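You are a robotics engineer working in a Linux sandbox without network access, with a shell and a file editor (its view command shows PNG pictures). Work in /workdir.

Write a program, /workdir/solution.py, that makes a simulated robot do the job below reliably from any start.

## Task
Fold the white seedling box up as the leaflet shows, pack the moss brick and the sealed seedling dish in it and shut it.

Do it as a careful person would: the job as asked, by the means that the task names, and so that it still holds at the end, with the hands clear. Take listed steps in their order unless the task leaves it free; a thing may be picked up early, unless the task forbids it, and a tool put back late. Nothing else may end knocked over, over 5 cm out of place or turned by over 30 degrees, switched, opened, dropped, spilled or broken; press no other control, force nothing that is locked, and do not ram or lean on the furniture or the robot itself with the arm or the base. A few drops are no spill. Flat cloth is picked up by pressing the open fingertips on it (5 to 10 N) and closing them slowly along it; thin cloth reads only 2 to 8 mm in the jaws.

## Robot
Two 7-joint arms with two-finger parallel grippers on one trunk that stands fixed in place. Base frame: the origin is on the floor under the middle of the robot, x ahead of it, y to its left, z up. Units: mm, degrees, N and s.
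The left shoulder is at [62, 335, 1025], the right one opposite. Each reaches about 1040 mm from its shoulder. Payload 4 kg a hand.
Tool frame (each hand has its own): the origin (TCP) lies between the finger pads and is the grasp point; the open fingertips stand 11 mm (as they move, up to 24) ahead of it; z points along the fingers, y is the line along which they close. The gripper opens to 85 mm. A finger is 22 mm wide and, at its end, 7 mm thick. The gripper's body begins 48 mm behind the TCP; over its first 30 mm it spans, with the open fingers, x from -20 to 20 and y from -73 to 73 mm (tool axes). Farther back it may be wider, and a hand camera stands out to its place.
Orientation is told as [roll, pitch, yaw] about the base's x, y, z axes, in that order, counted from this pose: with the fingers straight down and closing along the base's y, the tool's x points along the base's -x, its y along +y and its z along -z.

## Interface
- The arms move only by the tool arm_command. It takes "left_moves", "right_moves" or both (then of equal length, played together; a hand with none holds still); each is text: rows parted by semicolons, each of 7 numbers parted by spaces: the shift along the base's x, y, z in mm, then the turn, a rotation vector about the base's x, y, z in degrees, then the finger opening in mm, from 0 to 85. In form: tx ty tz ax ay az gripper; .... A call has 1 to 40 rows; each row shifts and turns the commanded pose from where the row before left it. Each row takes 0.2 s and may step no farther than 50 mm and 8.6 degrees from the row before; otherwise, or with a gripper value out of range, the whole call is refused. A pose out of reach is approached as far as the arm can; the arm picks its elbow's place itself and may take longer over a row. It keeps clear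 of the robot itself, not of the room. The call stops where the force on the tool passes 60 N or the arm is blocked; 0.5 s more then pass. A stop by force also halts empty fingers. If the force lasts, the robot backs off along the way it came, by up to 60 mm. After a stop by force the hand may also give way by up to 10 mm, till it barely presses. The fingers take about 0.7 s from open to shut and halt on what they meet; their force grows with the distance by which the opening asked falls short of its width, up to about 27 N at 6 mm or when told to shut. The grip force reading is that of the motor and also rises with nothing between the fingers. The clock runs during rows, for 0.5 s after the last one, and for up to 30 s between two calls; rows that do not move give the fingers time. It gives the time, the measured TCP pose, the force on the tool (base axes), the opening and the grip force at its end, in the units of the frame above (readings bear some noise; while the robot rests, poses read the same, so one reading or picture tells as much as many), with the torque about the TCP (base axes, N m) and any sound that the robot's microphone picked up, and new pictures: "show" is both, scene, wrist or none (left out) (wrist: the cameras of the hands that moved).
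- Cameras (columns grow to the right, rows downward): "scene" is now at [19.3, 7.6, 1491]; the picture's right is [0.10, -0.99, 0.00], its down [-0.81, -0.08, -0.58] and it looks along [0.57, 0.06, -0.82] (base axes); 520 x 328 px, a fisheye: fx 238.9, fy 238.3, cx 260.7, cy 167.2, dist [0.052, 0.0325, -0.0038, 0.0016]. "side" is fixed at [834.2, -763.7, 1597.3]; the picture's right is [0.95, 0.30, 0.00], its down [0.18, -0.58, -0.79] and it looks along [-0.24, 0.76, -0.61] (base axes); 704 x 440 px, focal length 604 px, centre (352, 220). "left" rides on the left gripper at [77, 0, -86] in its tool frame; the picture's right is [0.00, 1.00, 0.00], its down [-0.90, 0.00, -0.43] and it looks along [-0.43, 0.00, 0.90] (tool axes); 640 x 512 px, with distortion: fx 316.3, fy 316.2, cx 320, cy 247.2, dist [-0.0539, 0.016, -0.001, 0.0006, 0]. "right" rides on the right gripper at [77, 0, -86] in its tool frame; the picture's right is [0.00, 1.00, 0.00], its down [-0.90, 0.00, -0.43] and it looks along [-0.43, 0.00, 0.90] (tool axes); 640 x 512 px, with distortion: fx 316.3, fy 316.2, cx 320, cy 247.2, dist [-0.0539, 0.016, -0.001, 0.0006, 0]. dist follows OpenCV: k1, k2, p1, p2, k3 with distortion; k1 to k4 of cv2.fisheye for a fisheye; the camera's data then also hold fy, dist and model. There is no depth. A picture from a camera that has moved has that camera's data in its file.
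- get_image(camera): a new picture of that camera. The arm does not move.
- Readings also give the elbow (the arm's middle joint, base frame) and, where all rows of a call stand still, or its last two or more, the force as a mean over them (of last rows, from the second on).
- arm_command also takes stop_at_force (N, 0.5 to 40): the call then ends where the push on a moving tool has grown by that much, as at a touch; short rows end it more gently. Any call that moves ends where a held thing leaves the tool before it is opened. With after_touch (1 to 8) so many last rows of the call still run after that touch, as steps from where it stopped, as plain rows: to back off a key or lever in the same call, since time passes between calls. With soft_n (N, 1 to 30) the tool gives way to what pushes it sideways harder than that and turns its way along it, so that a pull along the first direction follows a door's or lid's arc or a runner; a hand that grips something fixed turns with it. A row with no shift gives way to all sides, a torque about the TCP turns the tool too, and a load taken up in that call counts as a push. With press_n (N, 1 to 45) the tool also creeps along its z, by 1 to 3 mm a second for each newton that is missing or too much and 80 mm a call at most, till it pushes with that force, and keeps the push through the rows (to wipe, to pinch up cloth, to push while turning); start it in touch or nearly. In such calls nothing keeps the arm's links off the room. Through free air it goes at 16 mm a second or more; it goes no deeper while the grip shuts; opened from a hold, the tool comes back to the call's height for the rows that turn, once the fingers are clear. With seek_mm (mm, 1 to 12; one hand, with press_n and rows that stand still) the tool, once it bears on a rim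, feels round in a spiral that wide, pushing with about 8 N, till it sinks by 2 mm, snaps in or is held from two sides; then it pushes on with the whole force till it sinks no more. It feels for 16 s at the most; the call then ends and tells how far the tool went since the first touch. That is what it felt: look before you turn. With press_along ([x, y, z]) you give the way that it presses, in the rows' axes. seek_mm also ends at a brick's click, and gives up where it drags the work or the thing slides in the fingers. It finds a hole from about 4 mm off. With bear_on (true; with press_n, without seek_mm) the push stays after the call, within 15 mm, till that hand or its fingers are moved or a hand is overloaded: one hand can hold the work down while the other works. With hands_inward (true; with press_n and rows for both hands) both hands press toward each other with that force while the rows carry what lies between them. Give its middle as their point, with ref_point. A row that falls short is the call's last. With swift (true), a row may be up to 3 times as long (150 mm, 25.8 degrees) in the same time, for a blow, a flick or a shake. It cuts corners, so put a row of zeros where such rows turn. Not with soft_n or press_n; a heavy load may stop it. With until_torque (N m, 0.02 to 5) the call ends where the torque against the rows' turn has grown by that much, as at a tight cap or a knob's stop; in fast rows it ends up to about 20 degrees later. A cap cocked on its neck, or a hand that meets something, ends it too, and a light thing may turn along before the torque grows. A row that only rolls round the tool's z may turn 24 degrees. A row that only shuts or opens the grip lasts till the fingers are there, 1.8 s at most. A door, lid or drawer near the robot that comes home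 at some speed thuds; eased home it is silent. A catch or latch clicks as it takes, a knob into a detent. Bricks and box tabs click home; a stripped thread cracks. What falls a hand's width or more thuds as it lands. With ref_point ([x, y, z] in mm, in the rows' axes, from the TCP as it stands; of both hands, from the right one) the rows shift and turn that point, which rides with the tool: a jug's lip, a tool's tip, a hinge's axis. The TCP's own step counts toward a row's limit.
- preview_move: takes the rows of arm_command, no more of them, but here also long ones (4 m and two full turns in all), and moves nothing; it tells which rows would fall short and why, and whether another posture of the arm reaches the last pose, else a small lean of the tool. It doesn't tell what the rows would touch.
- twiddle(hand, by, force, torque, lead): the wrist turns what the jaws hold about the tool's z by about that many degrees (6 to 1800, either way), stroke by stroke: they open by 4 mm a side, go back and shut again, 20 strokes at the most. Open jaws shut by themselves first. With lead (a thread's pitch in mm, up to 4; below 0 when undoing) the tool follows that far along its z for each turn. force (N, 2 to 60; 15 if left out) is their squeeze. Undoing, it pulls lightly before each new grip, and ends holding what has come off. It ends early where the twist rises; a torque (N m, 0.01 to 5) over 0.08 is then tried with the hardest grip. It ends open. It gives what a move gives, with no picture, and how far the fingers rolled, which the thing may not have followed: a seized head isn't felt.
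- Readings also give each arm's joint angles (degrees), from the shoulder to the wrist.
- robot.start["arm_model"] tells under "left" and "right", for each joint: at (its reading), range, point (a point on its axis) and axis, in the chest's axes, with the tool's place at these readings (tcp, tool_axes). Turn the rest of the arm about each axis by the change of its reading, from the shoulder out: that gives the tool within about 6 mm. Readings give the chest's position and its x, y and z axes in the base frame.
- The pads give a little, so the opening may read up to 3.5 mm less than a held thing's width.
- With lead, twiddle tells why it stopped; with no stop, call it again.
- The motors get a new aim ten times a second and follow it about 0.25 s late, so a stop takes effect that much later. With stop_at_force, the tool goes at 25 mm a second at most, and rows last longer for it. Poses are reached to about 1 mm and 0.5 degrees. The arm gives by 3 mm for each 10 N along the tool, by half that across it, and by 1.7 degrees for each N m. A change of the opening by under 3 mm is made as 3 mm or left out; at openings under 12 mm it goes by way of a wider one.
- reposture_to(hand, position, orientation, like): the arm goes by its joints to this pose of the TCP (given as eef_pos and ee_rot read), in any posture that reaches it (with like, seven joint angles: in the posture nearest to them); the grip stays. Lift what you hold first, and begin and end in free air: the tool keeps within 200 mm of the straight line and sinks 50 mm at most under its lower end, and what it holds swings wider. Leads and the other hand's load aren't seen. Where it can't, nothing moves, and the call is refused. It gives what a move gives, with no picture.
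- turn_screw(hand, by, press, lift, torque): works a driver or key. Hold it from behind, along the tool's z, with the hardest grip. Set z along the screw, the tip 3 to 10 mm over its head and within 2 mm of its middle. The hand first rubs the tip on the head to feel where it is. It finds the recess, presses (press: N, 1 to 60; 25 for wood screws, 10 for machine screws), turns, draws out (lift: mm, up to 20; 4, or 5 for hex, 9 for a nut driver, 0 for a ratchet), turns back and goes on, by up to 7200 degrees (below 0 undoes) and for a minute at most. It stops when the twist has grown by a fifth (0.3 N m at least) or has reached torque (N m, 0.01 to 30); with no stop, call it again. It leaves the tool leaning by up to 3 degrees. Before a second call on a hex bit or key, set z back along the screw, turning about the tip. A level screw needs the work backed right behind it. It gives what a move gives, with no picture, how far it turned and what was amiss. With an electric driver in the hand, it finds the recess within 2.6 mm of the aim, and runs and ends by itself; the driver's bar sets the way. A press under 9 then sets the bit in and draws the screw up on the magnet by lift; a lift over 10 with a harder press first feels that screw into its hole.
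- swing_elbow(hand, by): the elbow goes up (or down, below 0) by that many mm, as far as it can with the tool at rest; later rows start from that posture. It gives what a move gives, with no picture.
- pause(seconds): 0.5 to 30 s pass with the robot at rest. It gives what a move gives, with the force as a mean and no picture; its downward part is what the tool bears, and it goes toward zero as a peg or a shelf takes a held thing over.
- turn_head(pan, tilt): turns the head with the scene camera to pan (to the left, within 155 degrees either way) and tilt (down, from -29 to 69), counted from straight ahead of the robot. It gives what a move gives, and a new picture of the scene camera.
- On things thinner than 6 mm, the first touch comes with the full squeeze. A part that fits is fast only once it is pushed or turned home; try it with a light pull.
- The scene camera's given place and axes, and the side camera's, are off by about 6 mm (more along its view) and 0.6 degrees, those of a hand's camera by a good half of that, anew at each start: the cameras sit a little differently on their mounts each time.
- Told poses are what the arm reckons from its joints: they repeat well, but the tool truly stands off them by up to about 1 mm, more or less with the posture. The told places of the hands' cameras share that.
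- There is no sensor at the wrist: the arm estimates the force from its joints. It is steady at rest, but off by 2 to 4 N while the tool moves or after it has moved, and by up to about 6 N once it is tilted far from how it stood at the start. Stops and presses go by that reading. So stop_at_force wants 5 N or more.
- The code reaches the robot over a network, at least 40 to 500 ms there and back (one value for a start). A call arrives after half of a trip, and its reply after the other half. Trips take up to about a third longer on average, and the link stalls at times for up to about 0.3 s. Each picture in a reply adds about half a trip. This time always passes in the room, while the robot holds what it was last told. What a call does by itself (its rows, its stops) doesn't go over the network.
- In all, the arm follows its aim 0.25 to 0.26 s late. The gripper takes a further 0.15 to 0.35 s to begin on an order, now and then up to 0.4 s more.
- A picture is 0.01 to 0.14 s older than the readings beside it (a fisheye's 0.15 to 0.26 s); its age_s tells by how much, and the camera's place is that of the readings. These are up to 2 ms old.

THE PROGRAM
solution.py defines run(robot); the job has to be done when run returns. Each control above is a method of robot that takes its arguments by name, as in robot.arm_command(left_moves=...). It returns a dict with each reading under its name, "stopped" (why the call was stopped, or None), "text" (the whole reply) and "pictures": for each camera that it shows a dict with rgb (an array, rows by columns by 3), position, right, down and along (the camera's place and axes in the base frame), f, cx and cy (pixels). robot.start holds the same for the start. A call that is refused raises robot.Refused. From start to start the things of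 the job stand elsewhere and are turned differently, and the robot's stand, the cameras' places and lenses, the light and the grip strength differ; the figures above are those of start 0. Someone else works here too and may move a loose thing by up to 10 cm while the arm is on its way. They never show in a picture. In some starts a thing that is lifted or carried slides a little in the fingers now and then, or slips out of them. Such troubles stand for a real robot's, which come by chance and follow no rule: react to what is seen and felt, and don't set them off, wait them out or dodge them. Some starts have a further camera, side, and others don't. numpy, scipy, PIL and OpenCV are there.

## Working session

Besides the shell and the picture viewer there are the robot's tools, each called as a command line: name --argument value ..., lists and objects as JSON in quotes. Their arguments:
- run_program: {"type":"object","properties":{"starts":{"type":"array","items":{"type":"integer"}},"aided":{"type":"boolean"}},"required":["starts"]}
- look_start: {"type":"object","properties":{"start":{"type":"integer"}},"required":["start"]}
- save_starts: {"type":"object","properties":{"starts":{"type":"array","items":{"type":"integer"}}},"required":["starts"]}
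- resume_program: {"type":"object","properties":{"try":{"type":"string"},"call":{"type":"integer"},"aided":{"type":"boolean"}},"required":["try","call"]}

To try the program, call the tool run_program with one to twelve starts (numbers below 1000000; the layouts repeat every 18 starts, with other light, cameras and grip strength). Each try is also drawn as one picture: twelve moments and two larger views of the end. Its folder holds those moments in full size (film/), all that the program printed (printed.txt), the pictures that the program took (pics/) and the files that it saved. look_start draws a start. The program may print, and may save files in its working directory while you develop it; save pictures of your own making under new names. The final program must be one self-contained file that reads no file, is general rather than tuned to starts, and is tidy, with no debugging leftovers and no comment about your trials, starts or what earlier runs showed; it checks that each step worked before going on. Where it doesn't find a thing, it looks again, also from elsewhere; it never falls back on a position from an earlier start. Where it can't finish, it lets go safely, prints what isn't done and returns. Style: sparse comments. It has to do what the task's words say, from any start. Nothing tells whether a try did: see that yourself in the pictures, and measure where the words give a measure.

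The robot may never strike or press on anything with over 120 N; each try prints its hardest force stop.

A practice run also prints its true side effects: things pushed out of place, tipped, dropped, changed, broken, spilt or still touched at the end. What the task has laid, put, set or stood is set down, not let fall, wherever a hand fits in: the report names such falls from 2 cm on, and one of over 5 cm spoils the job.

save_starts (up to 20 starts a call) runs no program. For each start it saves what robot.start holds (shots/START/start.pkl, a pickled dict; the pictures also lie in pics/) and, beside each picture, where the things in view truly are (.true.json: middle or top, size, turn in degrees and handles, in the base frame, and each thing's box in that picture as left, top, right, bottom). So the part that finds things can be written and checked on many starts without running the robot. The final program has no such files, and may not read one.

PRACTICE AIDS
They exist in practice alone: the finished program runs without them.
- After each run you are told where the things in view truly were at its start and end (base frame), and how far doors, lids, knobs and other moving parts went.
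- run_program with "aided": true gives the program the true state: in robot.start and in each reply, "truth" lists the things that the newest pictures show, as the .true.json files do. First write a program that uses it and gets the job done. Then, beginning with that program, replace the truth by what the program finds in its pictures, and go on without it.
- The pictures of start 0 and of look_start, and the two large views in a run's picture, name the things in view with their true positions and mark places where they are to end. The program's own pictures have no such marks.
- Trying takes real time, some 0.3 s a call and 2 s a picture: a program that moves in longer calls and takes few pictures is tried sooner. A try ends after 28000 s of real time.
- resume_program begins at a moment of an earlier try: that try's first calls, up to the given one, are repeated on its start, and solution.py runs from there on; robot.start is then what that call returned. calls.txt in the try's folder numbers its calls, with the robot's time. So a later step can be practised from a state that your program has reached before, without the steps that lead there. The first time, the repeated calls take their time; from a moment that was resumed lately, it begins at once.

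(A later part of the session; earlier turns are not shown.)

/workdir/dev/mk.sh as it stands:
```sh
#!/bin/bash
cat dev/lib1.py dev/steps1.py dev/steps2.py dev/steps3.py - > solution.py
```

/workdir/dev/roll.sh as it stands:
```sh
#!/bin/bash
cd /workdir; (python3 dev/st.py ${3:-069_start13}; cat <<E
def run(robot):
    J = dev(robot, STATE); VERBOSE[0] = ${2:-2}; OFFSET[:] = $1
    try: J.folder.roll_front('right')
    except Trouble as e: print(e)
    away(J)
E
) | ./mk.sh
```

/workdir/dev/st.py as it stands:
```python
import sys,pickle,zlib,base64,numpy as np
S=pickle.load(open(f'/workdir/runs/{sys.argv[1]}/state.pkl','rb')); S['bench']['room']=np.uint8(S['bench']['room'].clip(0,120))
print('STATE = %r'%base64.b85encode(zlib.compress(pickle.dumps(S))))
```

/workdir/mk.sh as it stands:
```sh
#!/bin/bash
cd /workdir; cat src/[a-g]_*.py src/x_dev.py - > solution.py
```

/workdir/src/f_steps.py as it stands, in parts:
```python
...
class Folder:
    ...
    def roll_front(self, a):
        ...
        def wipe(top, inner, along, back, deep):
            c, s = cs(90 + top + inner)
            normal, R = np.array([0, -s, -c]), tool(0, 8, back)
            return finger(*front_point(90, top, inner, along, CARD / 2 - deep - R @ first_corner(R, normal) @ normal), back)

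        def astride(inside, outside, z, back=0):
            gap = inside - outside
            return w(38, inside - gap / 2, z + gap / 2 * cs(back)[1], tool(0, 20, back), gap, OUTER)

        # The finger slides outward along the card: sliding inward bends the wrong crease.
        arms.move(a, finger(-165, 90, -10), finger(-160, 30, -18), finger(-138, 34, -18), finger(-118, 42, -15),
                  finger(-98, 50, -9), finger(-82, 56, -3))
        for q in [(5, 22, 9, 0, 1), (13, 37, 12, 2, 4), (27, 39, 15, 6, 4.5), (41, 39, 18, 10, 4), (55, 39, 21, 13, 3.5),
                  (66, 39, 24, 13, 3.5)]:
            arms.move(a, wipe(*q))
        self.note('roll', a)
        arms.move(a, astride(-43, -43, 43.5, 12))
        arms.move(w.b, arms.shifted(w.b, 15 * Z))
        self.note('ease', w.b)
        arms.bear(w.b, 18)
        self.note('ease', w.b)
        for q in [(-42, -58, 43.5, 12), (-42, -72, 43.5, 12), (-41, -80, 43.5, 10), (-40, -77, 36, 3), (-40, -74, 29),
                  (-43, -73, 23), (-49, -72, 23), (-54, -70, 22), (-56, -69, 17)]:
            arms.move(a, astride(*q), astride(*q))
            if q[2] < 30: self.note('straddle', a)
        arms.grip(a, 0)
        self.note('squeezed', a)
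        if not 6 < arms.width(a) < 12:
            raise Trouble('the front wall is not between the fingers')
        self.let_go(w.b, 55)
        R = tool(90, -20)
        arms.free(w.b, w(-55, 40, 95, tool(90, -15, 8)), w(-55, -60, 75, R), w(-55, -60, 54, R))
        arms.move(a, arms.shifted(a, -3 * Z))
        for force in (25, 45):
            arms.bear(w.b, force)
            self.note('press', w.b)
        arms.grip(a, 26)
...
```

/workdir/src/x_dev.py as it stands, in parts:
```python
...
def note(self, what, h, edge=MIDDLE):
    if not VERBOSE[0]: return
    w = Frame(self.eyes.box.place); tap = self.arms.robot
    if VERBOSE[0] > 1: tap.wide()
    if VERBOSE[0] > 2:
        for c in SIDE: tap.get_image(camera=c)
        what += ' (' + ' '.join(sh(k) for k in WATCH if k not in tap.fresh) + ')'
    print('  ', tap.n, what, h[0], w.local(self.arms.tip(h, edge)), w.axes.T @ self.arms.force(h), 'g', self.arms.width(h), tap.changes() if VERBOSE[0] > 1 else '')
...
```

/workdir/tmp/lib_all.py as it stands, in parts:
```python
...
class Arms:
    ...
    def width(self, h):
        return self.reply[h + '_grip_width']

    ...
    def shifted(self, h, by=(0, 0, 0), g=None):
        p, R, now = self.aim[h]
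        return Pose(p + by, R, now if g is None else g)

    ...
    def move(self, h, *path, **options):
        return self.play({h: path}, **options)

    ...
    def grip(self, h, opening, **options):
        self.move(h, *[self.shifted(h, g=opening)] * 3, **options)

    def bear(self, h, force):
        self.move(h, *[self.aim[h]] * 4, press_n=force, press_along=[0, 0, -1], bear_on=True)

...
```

resume_program --try "runs/069_start13" --call 109 --aided true

```text
start 13: the program ran to its end; ended at 263 s after 58 calls; force stops 0; side effects: seedling box front is still touched; seedling box inner is still touched; seedling box right back ear is still touched; seedling box left back ear is still touched; picture: runs/077_start13/film.png
truly, at the start (base frame, mm): white seedling box middle [478.0, 129.0, 741.0], turned -78.0 degrees; moss brick middle [712.0, -54.0, 748.0], turned 27.0 degrees; white seedling box inside top [479.0, 129.0, 743.0], turned -78.0 degrees; sealed seedling dish middle [546.0, -74.0, 748.0], turned 115.0 degrees; white seedling box right side middle [500.0, 24.0, 741.0], turned to 0.0 degrees (shut 90.0, open 0.0); red vent plug middle [728.0, -170.0, 750.0], turned 135.0 degrees; white seedling box right front ear middle [413.0, 6.0, 741.0], turned to -0.0 degrees (shut 90.0, open 0.0); white seedling box left side middle [456.0, 234.0, 741.0], turned to 0.0 degrees (shut 90.0, open 0.0); white seedling box right back ear middle [584.0, 42.0, 741.0], turned to 0.0 degrees (shut 90.0, open 0.0); white seedling box left back ear middle [541.0, 251.0, 741.0], turned to 0.0 degrees (shut 90.0, open 0.0); white seedling box left front ear middle [369.0, 216.0, 741.0], turned to -0.0 degrees (shut 90.0, open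 0.0); white seedling box back wall middle [563.0, 147.0, 741.0], turned to -0.0 degrees (shut 90.0, open 0.0); red vent plug middle [774.0, -216.0, 750.0], turned 135.0 degrees; white seedling box left lid wing middle [626.0, 259.0, 741.0], turned to 0.0 degrees (shut 90.0, open 0.0); white seedling box front wall middle [392.0, 111.0, 741.0], turned to -0.0 degrees (shut 90.0, open 0.0); white seedling box right lid wing middle [666.0, 69.0, 741.0], turned to 0.0 degrees (shut 90.0, open 0.0)
truly, at the end (base frame, mm): white seedling box middle [500.0, 117.0, 741.0], turned -84.0 degrees; moss brick middle [712.0, -54.0, 748.0], turned 27.0 degrees; white seedling box inside top [501.0, 117.0, 743.0], turned -84.0 degrees; sealed seedling dish middle [546.0, -74.0, 748.0], turned 115.0 degrees; white seedling box back wall middle [587.0, 126.0, 741.0], turned to 0.2 degrees (shut 90.0, open 0.0); white seedling box wall top middle [436.0, 110.0, 782.0], turned to 93.6 degrees (shut 90.0, open 0.0); white seedling box right front ear middle [443.0, 51.0, 761.0], turned to 89.5 degrees (shut 90.0, open 0.0); white seedling box inner wall middle [447.0, 112.0, 763.0], turned to 65.4 degrees (shut 90.0, open 0.0); white seedling box front wall middle [433.0, 110.0, 762.0], turned to 88.5 degrees (shut 90.0, open 0.0); white seedling box right back ear middle [573.0, 62.0, 761.0], turned to 80.9 degrees (shut 90.0, open 0.0); white seedling box left back ear middle [558.0, 187.0, 762.0], turned to 86.1 degrees (shut 90.0, open 0.0); white seedling box right side middle [509.0, 32.0, 762.0], turned to 92.0 degrees (shut 90.0, open 0.0); white seedling box lid middle [668.0, 135.0, 742.0], turned to -0.1 degrees (shut 90.0, open 0.0); white seedling box left front ear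 middle [430.0, 171.0, 762.0], turned to 89.5 degrees (shut 90.0, open 0.0); white seedling box left side middle [491.0, 203.0, 762.0], turned to 89.4 degrees (shut 90.0, open 0.0); white seedling box right lid wing middle [681.0, 38.0, 742.0], turned to 0.1 degrees (shut 90.0, open 0.0)
truly, parts that move: white seedling box right side turns from 90 (shut) to 0 (open) degrees: 0 at the start, 0 to 92.5 on the way, 92 at the end; white seedling box right front ear turns from 90 (shut) to 0 (open) degrees: -0 at the start, -0 to 112.2 on the way, 89.5 at the end; white seedling box left side turns from 90 (shut) to 0 (open) degrees: 0 at the start, 0 to 92.3 on the way, 89.4 at the end; white seedling box right back ear turns from 90 (shut) to 0 (open) degrees: 0 at the start, 0 to 85.8 on the way, 80.9 at the end; white seedling box left back ear turns from 90 (shut) to 0 (open) degrees: 0 at the start, 0 to 87.5 on the way, 86.1 at the end; white seedling box left front ear turns from 90 (shut) to 0 (open) degrees: -0 at the start, -0 to 112.8 on the way, 89.5 at the end; white seedling box back wall turns from 90 (shut) to 0 (open) degrees: -0 at the start, -0 to 4.4 on the way, 0.2 at the end; white seedling box left lid wing turns from 90 (shut) to 0 (open) degrees: 0 at the start, 0 to 0.1 on the way, 0.1 at the end
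   4 @501,113,-81 FRO 32 INN 17 lbe 86 lfe 86 ls 54 rbe 86 rfe 86 rs 59 TOP 3
   10 @500,117,-84 BAC 3 ls 92 rbe 81 rfe 88 rs 92 | off [ 1.2  2.  -1.3]
   20 roll () r [ 26.  -38.9  44.1] [ 0.2 -2.6  9. ] g 0.0 BAC 0 FRO 91 INN 39 lfe 110 rfe 112 TOP 62
   25 ease () l [ 1.3 67.8 15.1] [-0.1  3.   6.3] g 88.0 FRO 86 INN 34 lfe 92 ls 83 rfe 90
   29 ease () l [ 4.1 68.6 13.3] [-0.7  0.1 17.3] g 86.8 lfe 89 ls 88
   37 straddle () r [ 27.  -56.4  38.4] [ 2.4 -1.4  8.8] g 34.4 FRO 90 INN 44 TOP 74
   41 straddle () r [ 27.5 -57.8  31.3] [1.7 0.7 6.1] g 30.8 INN 48 TOP 84
   45 straddle () r [ 27.6 -56.4  30. ] [1.3 4.4 1.3] g 24.4 TOP 88
   49 straddle () r [ 27.6 -60.3  29. ] [2.7 3.8 2.2] g 18.0 INN 62 TOP 92
   53 straddle () r [ 27.4 -61.3  27.5] [ 3.5  2.1 11.4] g 16.4 INN 65
   57 squeezed () r [ 27.4 -61.3  27.4] [ 4.3  0.4 10.5] g 16.4 
the front wall is not between the fingers
```

```bash
cd /workdir && python3 - <<'E'
p='src/f_steps.py'; s=open(p).read()
i=s.index("        for q in [(5, 22, 9, 0, 1)"); j=s.index("            arms.move(a, astride(*q), astride(*q))")
s=s[:i]+'''        for q in [(5, 22, 13, 0, 1), (13, 37, 17, 2, 3), (25, 42, 21, 6, 3.5), (37, 43, 25, 10, 3), (48, 42, 29, 13, 3)]:
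            arms.move(a, wipe(*q))
            if q[0] in (13, 37, 48): self.note('roll', a)
        arms.move(a, astride(-37, -37, 45, 12))
        arms.move(w.b, arms.shifted(w.b, 15 * Z))
        self.note('ease', w.b)
        arms.bear(w.b, 18)
        for q in [(-36, -55, 44.5, 12), (-36, -68, 44, 12), (-35, -80, 44, 10), (-34, -77, 35, 3), (-40, -75, 28),
                  (-47, -73, 25), (-53, -71, 26), (-56, -69, 27)]:
'''+s[j:]
s=s.replace("if q[2] < 30: self.note","if q[2] < 40: self.note")
open(p,'w').write(s)
E
dev/roll.sh 0,2.5,0 3
```

```text
(no output)
```

resume_program --try "runs/069_start13" --call 109 --aided true

```text
start 13: the program ran to its end; ended at 275 s after 78 calls; force stops 0; side effects: none; picture: runs/078_start13/film.png
truly, at the start (base frame, mm): white seedling box middle [478.0, 129.0, 741.0], turned -78.0 degrees; moss brick middle [712.0, -54.0, 748.0], turned 27.0 degrees; white seedling box inside top [479.0, 129.0, 743.0], turned -78.0 degrees; sealed seedling dish middle [546.0, -74.0, 748.0], turned 115.0 degrees; white seedling box right side middle [500.0, 24.0, 741.0], turned to 0.0 degrees (shut 90.0, open 0.0); red vent plug middle [728.0, -170.0, 750.0], turned 135.0 degrees; white seedling box right front ear middle [413.0, 6.0, 741.0], turned to -0.0 degrees (shut 90.0, open 0.0); white seedling box left side middle [456.0, 234.0, 741.0], turned to 0.0 degrees (shut 90.0, open 0.0); white seedling box right back ear middle [584.0, 42.0, 741.0], turned to 0.0 degrees (shut 90.0, open 0.0); white seedling box left back ear middle [541.0, 251.0, 741.0], turned to 0.0 degrees (shut 90.0, open 0.0); white seedling box left front ear middle [369.0, 216.0, 741.0], turned to -0.0 degrees (shut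 90.0, open 0.0); white seedling box back wall middle [563.0, 147.0, 741.0], turned to -0.0 degrees (shut 90.0, open 0.0); red vent plug middle [774.0, -216.0, 750.0], turned 135.0 degrees; white seedling box left lid wing middle [626.0, 259.0, 741.0], turned to 0.0 degrees (shut 90.0, open 0.0); white seedling box front wall middle [392.0, 111.0, 741.0], turned to -0.0 degrees (shut 90.0, open 0.0); white seedling box right lid wing middle [666.0, 69.0, 741.0], turned to 0.0 degrees (shut 90.0, open 0.0)
truly, at the end (base frame, mm): white seedling box middle [505.0, 118.0, 742.0], turned -84.0 degrees; moss brick middle [712.0, -54.0, 748.0], turned 27.0 degrees; white seedling box inside top [507.0, 118.0, 743.0], turned -84.0 degrees; sealed seedling dish middle [546.0, -74.0, 748.0], turned 115.0 degrees; white seedling box left front ear middle [436.0, 172.0, 762.0], turned to 89.5 degrees (shut 90.0, open 0.0); white seedling box wall top middle [442.0, 111.0, 783.0], turned to 89.6 degrees (shut 90.0, open 0.0); white seedling box inner wall middle [446.0, 111.0, 762.0], turned to 89.4 degrees (shut 90.0, open 0.0); white seedling box front wall middle [439.0, 111.0, 762.0], turned to 89.2 degrees (shut 90.0, open 0.0); white seedling box left side middle [496.0, 204.0, 762.0], turned to 89.1 degrees (shut 90.0, open 0.0); white seedling box right front ear middle [448.0, 50.0, 762.0], turned to 89.5 degrees (shut 90.0, open 0.0); white seedling box right side middle [514.0, 31.0, 762.0], turned to 89.1 degrees (shut 90.0, open 0.0); white seedling box left back ear middle [563.0, 187.0, 762.0], turned to 86.3 degrees (shut 90.0, open 0.0); white seedling box right back ear middle [576.0, 61.0, 762.0], turned to 85.8 degrees (shut 90.0, open 0.0); white seedling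 box back wall middle [592.0, 127.0, 742.0], turned to -0.1 degrees (shut 90.0, open 0.0); white seedling box left lid wing middle [666.0, 232.0, 742.0], turned to 0.1 degrees (shut 90.0, open 0.0); white seedling box lid middle [674.0, 135.0, 742.0], turned to 0.0 degrees (shut 90.0, open 0.0)
truly, parts that move: white seedling box right side turns from 90 (shut) to 0 (open) degrees: 0 at the start, 0 to 92.4 on the way, 89.1 at the end; white seedling box right front ear turns from 90 (shut) to 0 (open) degrees: -0 at the start, -0 to 107.7 on the way, 89.5 at the end; white seedling box left side turns from 90 (shut) to 0 (open) degrees: 0 at the start, 0 to 92.3 on the way, 89.1 at the end; white seedling box right back ear turns from 90 (shut) to 0 (open) degrees: 0 at the start, 0 to 86 on the way, 85.8 at the end; white seedling box left back ear turns from 90 (shut) to 0 (open) degrees: 0 at the start, 0 to 92.6 on the way, 86.3 at the end; white seedling box left front ear turns from 90 (shut) to 0 (open) degrees: -0 at the start, -0 to 107.4 on the way, 89.5 at the end; white seedling box back wall turns from 90 (shut) to 0 (open) degrees: -0 at the start, -0.1 to 3.7 on the way, -0.1 at the end; white seedling box left lid wing turns from 90 (shut) to 0 (open) degrees: 0 at the start, 0 to 0.1 on the way, 0.1 at the end
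   4 @501,113,-81 FRO 32 INN 17 lbe 86 lfe 86 ls 54 rbe 86 rfe 86 rs 59 TOP 3
   10 @502,117,-84 lbe 90 ls 92 rbe 80 rfe 88 rs 92 | off [ 1.7  2.1 -0.9]
   16 roll () r [ 25.6 -57.2  64.6] [ 1.6 -9.4  3.3] g 0.0 BAC 4 FRO 91 INN 31 lfe 102 rfe 102 TOP 17
   21 roll () r [ 26.  -37.   57.3] [ 2.2 -4.7  5. ] g 0.0 BAC 0 INN 38 lfe 107 rfe 108 TOP 37
   25 roll () r [ 25.7 -30.1  51. ] [ 0.6 -3.3  5.2] g 0.0 TOP 49
   30 ease () l [ 1.8 65.2 15.6] [-0.   1.8  8.3] g 87.6 FRO 89 lbe 92 lfe 94 ls 83 rbe 83 rfe 90 TOP 54
   38 straddle () r [ 27.  -52.5  41.8] [ 0.4 -0.2  3.9] g 42.8 lfe 90 ls 88 TOP 70
   42 straddle () r [ 27.2 -52.4  35.3] [1.8 0.4 5.2] g 35.2 INN 45 TOP 72
   46 straddle () r [ 27.1 -55.   31.9] [2.2 0.2 5.4] g 26.8 INN 67
   50 straddle () r [ 27.  -58.2  31.4] [1.8 1.7 2.9] g 20.8 INN 72
   54 straddle () r [ 27.  -61.3  31.4] [3.2 0.6 2.7] g 14.8 INN 88 rbe 81
   58 squeezed () r [ 27.2 -63.3  31.6] [ 2.3 -3.1  2.5] g 9.2 INN 113 TOP 67
   65 press () l [-55.3 -56.9  45.7] [-2.3 -4.2 23. ] g 0.0 @505,118,-84 lbe 86 rbe 86 rs 88
  !! 66 heard: click, click
   69 press () l [-54.9 -55.7  43.7] [-5.2 -7.7 45.3] g 0.0 INN 96 TOP 84
   73 open () l [-54.8 -55.4  43.3] [-4.8 -6.7 43.9] g 0.0 INN 89 TOP 90
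   77  | {'TOP': (82, 90)}
```

```bash
cd /workdir && dev/roll.sh 0,-2.5,0 3
```

```text
(no output)
```

resume_program --try "runs/069_start13" --call 109 --aided true

```text
start 13: the program ran to its end; ended at 276 s after 78 calls; force stops 0; side effects: none; picture: runs/079_start13/film.png
truly, at the start (base frame, mm): white seedling box middle [478.0, 129.0, 741.0], turned -78.0 degrees; moss brick middle [712.0, -54.0, 748.0], turned 27.0 degrees; white seedling box inside top [479.0, 129.0, 743.0], turned -78.0 degrees; sealed seedling dish middle [546.0, -74.0, 748.0], turned 115.0 degrees; white seedling box right side middle [500.0, 24.0, 741.0], turned to 0.0 degrees (shut 90.0, open 0.0); red vent plug middle [728.0, -170.0, 750.0], turned 135.0 degrees; white seedling box right front ear middle [413.0, 6.0, 741.0], turned to -0.0 degrees (shut 90.0, open 0.0); white seedling box left side middle [456.0, 234.0, 741.0], turned to 0.0 degrees (shut 90.0, open 0.0); white seedling box right back ear middle [584.0, 42.0, 741.0], turned to 0.0 degrees (shut 90.0, open 0.0); white seedling box left back ear middle [541.0, 251.0, 741.0], turned to 0.0 degrees (shut 90.0, open 0.0); white seedling box left front ear middle [369.0, 216.0, 741.0], turned to -0.0 degrees (shut 90.0, open 0.0); white seedling box back wall middle [563.0, 147.0, 741.0], turned to -0.0 degrees (shut 90.0, open 0.0); red vent plug middle [774.0, -216.0, 750.0], turned 135.0 degrees; white seedling box left lid wing middle [626.0, 259.0, 741.0], turned to 0.0 degrees (shut 90.0, open 0.0); white seedling box front wall middle [392.0, 111.0, 741.0], turned to -0.0 degrees (shut 90.0, open 0.0); white seedling box right lid wing middle [666.0, 69.0, 741.0], turned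 to 0.0 degrees (shut 90.0, open 0.0)
truly, at the end (base frame, mm): white seedling box middle [499.0, 117.0, 741.0], turned -83.0 degrees; moss brick middle [712.0, -54.0, 748.0], turned 27.0 degrees; white seedling box inside top [501.0, 117.0, 743.0], turned -83.0 degrees; sealed seedling dish middle [546.0, -74.0, 748.0], turned 115.0 degrees; white seedling box left front ear middle [429.0, 170.0, 762.0], turned to 89.5 degrees (shut 90.0, open 0.0); white seedling box wall top middle [436.0, 109.0, 783.0], turned to 89.8 degrees (shut 90.0, open 0.0); white seedling box inner wall middle [440.0, 109.0, 762.0], turned to 89.2 degrees (shut 90.0, open 0.0); white seedling box front wall middle [433.0, 108.0, 762.0], turned to 89.3 degrees (shut 90.0, open 0.0); white seedling box left side middle [488.0, 203.0, 762.0], turned to 89.1 degrees (shut 90.0, open 0.0); white seedling box right front ear middle [443.0, 48.0, 762.0], turned to 89.5 degrees (shut 90.0, open 0.0); white seedling box right side middle [509.0, 30.0, 762.0], turned to 89.1 degrees (shut 90.0, open 0.0); white seedling box left back ear middle [556.0, 187.0, 762.0], turned to 84.8 degrees (shut 90.0, open 0.0); white seedling box right back ear middle [574.0, 61.0, 762.0], turned to 79.2 degrees (shut 90.0, open 0.0); white seedling box back wall middle [586.0, 127.0, 741.0], turned to 0.0 degrees (shut 90.0, open 0.0); white seedling box left lid wing middle [658.0, 234.0, 742.0], turned to 0.1 degrees (shut 90.0, open 0.0); white seedling box lid middle [667.0, 137.0, 742.0], turned to 0.0 degrees (shut 90.0, open 0.0)
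truly, parts that move: white seedling box right side turns from 90 (shut) to 0 (open) degrees: 0 at the start, 0 to 92.5 on the way, 89.1 at the end; white seedling box right front ear turns from 90 (shut) to 0 (open) degrees: -0 at the start, -0 to 111 on the way, 89.5 at the end; white seedling box left side turns from 90 (shut) to 0 (open) degrees: 0 at the start, 0 to 92.3 on the way, 89.1 at the end; white seedling box right back ear turns from 90 (shut) to 0 (open) degrees: 0 at the start, 0 to 85.8 on the way, 79.2 at the end; white seedling box left back ear turns from 90 (shut) to 0 (open) degrees: 0 at the start, 0 to 88.4 on the way, 84.8 at the end; white seedling box left front ear turns from 90 (shut) to 0 (open) degrees: -0 at the start, -0 to 110.9 on the way, 89.5 at the end; white seedling box back wall turns from 90 (shut) to 0 (open) degrees: -0 at the start, -0 to 5.3 on the way, 0 at the end; white seedling box left lid wing turns from 90 (shut) to 0 (open) degrees: 0 at the start, 0 to 0.1 on the way, 0.1 at the end
   4 @501,113,-81 FRO 32 INN 17 lbe 86 lfe 86 ls 54 rbe 86 rfe 86 rs 59 TOP 3
   10 @500,116,-83 BAC 2 ls 92 rbe 80 rfe 88 rs 92 | off [ 1.2  1.9 -1.5]
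   16 roll () r [ 26.7 -62.4  64.4] [  3.4 -10.3   3.8] g 0.0 BAC 5 FRO 91 INN 27 lbe 88 lfe 102 rfe 102 TOP 14
   21 roll () r [ 25.5 -42.7  57. ] [ 0.8 -4.8  6.5] g 0.0 BAC 0 INN 37 lfe 110 rfe 111 TOP 35
   25 roll () r [ 26.1 -35.8  51.5] [ 0.9 -4.3  6.8] g 0.0 TOP 48
   30 ease () l [ 2.5 67.9 15.9] [0.8 2.6 8.4] g 87.2 lfe 97 ls 82 rfe 90 TOP 52
   38 straddle () r [ 26.9 -57.1  42.9] [2.8 0.3 5.3] g 43.2 lfe 93 ls 87 TOP 68
   42 straddle () r [ 26.8 -57.2  36.5] [0.2 0.8 7.4] g 35.6 INN 48 TOP 72
   46 straddle () r [ 26.7 -55.4  33. ] [0.4 5.3 4.8] g 27.2 FRO 89 INN 56
   50 straddle () r [ 27.6 -59.   32.7] [0.6 4.  4.4] g 20.4 INN 68 lfe 91 TOP 74
   54 straddle () r [ 27.4 -62.4  32.6] [1.1 2.5 3.5] g 14.4 INN 86
   58 squeezed () r [ 27.5 -64.1  32.6] [1.3 4.1 3.5] g 9.6 INN 110 TOP 70
   65 press () l [-54.4 -61.8  45.2] [-2.8 -4.2 21.9] g 0.0 @498,117,-83 INN 104 lbe 85 rs 88 TOP 77
  !! 66 heard: click, click
   69 press () l [-54.6 -61.4  43.9] [-5.8 -7.1 43.1] g 0.0 INN 95 ls 89 TOP 86
   73 open () l [-54.3 -61.1  43.5] [-5.9 -6.5 42.6] g 0.0 INN 89 TOP 90
```

```bash
cd /workdir && python3 - <<'E'
p='src/f_steps.py'; s=open(p).read()
s=s.replace('''[(-36, -55, 44.5, 12), (-36, -68, 44, 12), (-35, -80, 44, 10), (-34, -77, 35, 3), (-40, -75, 28),
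                  (-47, -73, 25), (-53, -71, 26), (-56, -69, 27)]:''','''STRADDLE:''')
s=s.replace('''        if not 6 < arms.width(a) < 12:
''','''        if arms.width(a) > 12:  # the tabs have caught on the floor
            for q in [(-56, -77, 27), (-60, -77, 30), (-62, -75, 32), (-58, -70, 30)]:
                arms.move(a, astride(*q), astride(*q))
                self.note('again', a)
            arms.grip(a, 0)
            self.note('squeezed', a)
        if not 6 < arms.width(a) < 12:
''')
s=s.replace("            if q[0] in (13, 37, 48): self.note('roll', a)\n","").replace("        self.note('ease', w.b)\n","").replace("if q[2] < 40: self.note","if q[2] < 30: self.note")
s+='''
STRADDLE = [(-38, -55, 44.5, 12), (-40, -68, 44, 12), (-41, -80, 44, 10), (-38, -77, 35, 3), (-38, -75, 28), (-42, -73, 21), (-49, -72, 19), (-55, -70, 17)]
'''
open(p,'w').write(s)
E
dev/roll.sh 0,-1,0 3
```

```text
(no output)
```

resume_program --try "runs/069_start13" --call 109 --aided true

```text
start 13: the program ran to its end; ended at 268 s after 64 calls; force stops 0; side effects: seedling box front is still touched; seedling box inner is still touched; seedling box right back ear is still touched; seedling box left back ear is still touched; picture: runs/080_start13/film.png
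truly, at the start (base frame, mm): white seedling box middle [478.0, 129.0, 741.0], turned -78.0 degrees; moss brick middle [712.0, -54.0, 748.0], turned 27.0 degrees; white seedling box inside top [479.0, 129.0, 743.0], turned -78.0 degrees; sealed seedling dish middle [546.0, -74.0, 748.0], turned 115.0 degrees; white seedling box right side middle [500.0, 24.0, 741.0], turned to 0.0 degrees (shut 90.0, open 0.0); red vent plug middle [728.0, -170.0, 750.0], turned 135.0 degrees; white seedling box right front ear middle [413.0, 6.0, 741.0], turned to -0.0 degrees (shut 90.0, open 0.0); white seedling box left side middle [456.0, 234.0, 741.0], turned to 0.0 degrees (shut 90.0, open 0.0); white seedling box right back ear middle [584.0, 42.0, 741.0], turned to 0.0 degrees (shut 90.0, open 0.0); white seedling box left back ear middle [541.0, 251.0, 741.0], turned to 0.0 degrees (shut 90.0, open 0.0); white seedling box left front ear middle [369.0, 216.0, 741.0], turned to -0.0 degrees (shut 90.0, open 0.0); white seedling box back wall middle [563.0, 147.0, 741.0], turned to -0.0 degrees (shut 90.0, open 0.0); red vent plug middle [774.0, -216.0, 750.0], turned 135.0 degrees; white seedling box left lid wing middle [626.0, 259.0, 741.0], turned to 0.0 degrees (shut 90.0, open 0.0); white seedling box front wall middle [392.0, 111.0, 741.0], turned to -0.0 degrees (shut 90.0, open 0.0); white seedling box right lid wing middle [666.0, 69.0, 741.0], turned to 0.0 degrees (shut 90.0, open 0.0)
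truly, at the end (base frame, mm): white seedling box middle [495.0, 117.0, 744.0], turned -84.0 degrees; moss brick middle [712.0, -54.0, 748.0], turned 27.0 degrees; white seedling box inside top [497.0, 117.0, 745.0], turned -84.0 degrees; sealed seedling dish middle [546.0, -74.0, 748.0], turned 115.0 degrees; white seedling box back wall middle [582.0, 126.0, 741.0], turned to 2.4 degrees (shut 90.0, open 0.0); white seedling box wall top middle [433.0, 110.0, 788.0], turned to 79.8 degrees (shut 90.0, open 0.0); white seedling box right front ear middle [439.0, 50.0, 766.0], turned to 89.5 degrees (shut 90.0, open 0.0); white seedling box inner wall middle [441.0, 111.0, 769.0], turned to 86.8 degrees (shut 90.0, open 0.0); white seedling box front wall middle [430.0, 110.0, 767.0], turned to 88.6 degrees (shut 90.0, open 0.0); white seedling box right back ear middle [571.0, 61.0, 761.0], turned to 75.5 degrees (shut 90.0, open 0.0); white seedling box left back ear middle [555.0, 187.0, 762.0], turned to 83.2 degrees (shut 90.0, open 0.0); white seedling box right side middle [505.0, 31.0, 765.0], turned to 92.0 degrees (shut 90.0, open 0.0); white seedling box lid middle [664.0, 134.0, 742.0], turned to -0.1 degrees (shut 90.0, open 0.0); white seedling box left front ear middle [427.0, 171.0, 768.0], turned to 89.5 degrees (shut 90.0, open 0.0); white seedling box left side middle [487.0, 203.0, 765.0], turned to 88.2 degrees (shut 90.0, open 0.0); white seedling box right lid wing middle [676.0, 38.0, 742.0], turned to 0.1 degrees (shut 90.0, open 0.0)
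truly, parts that move: white seedling box right side turns from 90 (shut) to 0 (open) degrees: 0 at the start, 0 to 92.4 on the way, 92 at the end; white seedling box right front ear turns from 90 (shut) to 0 (open) degrees: -0 at the start, -0 to 109.7 on the way, 89.5 at the end; white seedling box left side turns from 90 (shut) to 0 (open) degrees: 0 at the start, 0 to 92.2 on the way, 88.2 at the end; white seedling box right back ear turns from 90 (shut) to 0 (open) degrees: 0 at the start, 0 to 85.8 on the way, 75.5 at the end; white seedling box left back ear turns from 90 (shut) to 0 (open) degrees: 0 at the start, 0 to 88.8 on the way, 83.2 at the end; white seedling box left front ear turns from 90 (shut) to 0 (open) degrees: -0 at the start, -0 to 109.2 on the way, 89.5 at the end; white seedling box back wall turns from 90 (shut) to 0 (open) degrees: -0 at the start, -0 to 4.9 on the way, 2.4 at the end; white seedling box left lid wing turns from 90 (shut) to 0 (open) degrees: 0 at the start, 0 to 0.1 on the way, 0.1 at the end
   4 @501,113,-81 FRO 32 INN 17 lbe 86 lfe 86 ls 54 rbe 86 rfe 86 rs 59 TOP 3
   10 @501,117,-84 BAC 2 lbe 88 ls 92 rbe 80 rfe 88 rs 92 | off [ 1.1  2.  -1.5]
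   27 straddle () r [ 27.2 -55.7  35. ] [ 2.4 -1.6  6.9] g 36.8 BAC 0 FRO 87 INN 41 lfe 90 ls 88 TOP 80
   31 straddle () r [ 27.3 -56.7  28.2] [2.  0.3 5.5] g 31.2 INN 51 TOP 84
   35 straddle () r [ 27.5 -58.3  25.2] [0.5 4.5 3.2] g 24.4 INN 62
   39 straddle () r [ 27.6 -61.4  22.5] [0.9 3.4 2.7] g 16.8 INN 78
   43 squeezed () r [ 27.6 -61.6  22.4] [1.6 2.6 4.5] g 16.0 INN 82
   47 again () r [ 28.6 -66.1  30.3] [ 0.8  4.1 -1. ] g 22.0 @496,116,-84 BAC 3 INN 76 lbe 84 rbe 77 TOP 82
   51 again () r [ 28.9 -65.7  33.5] [ 2.4  5.9 -0.7] g 18.0 
   55 again () r [ 28.7 -65.9  35.5] [ 1.3  6.  -0.4] g 14.8 INN 81
   59 again () r [ 28.7 -66.4  33.8] [ 3.6 -1.7  3. ] g 14.4 INN 83
   63 squeezed () r [ 28.5 -66.6  33.9] [ 4.2 -3.   3.3] g 13.6 INN 86
the front wall is not between the fingers
```

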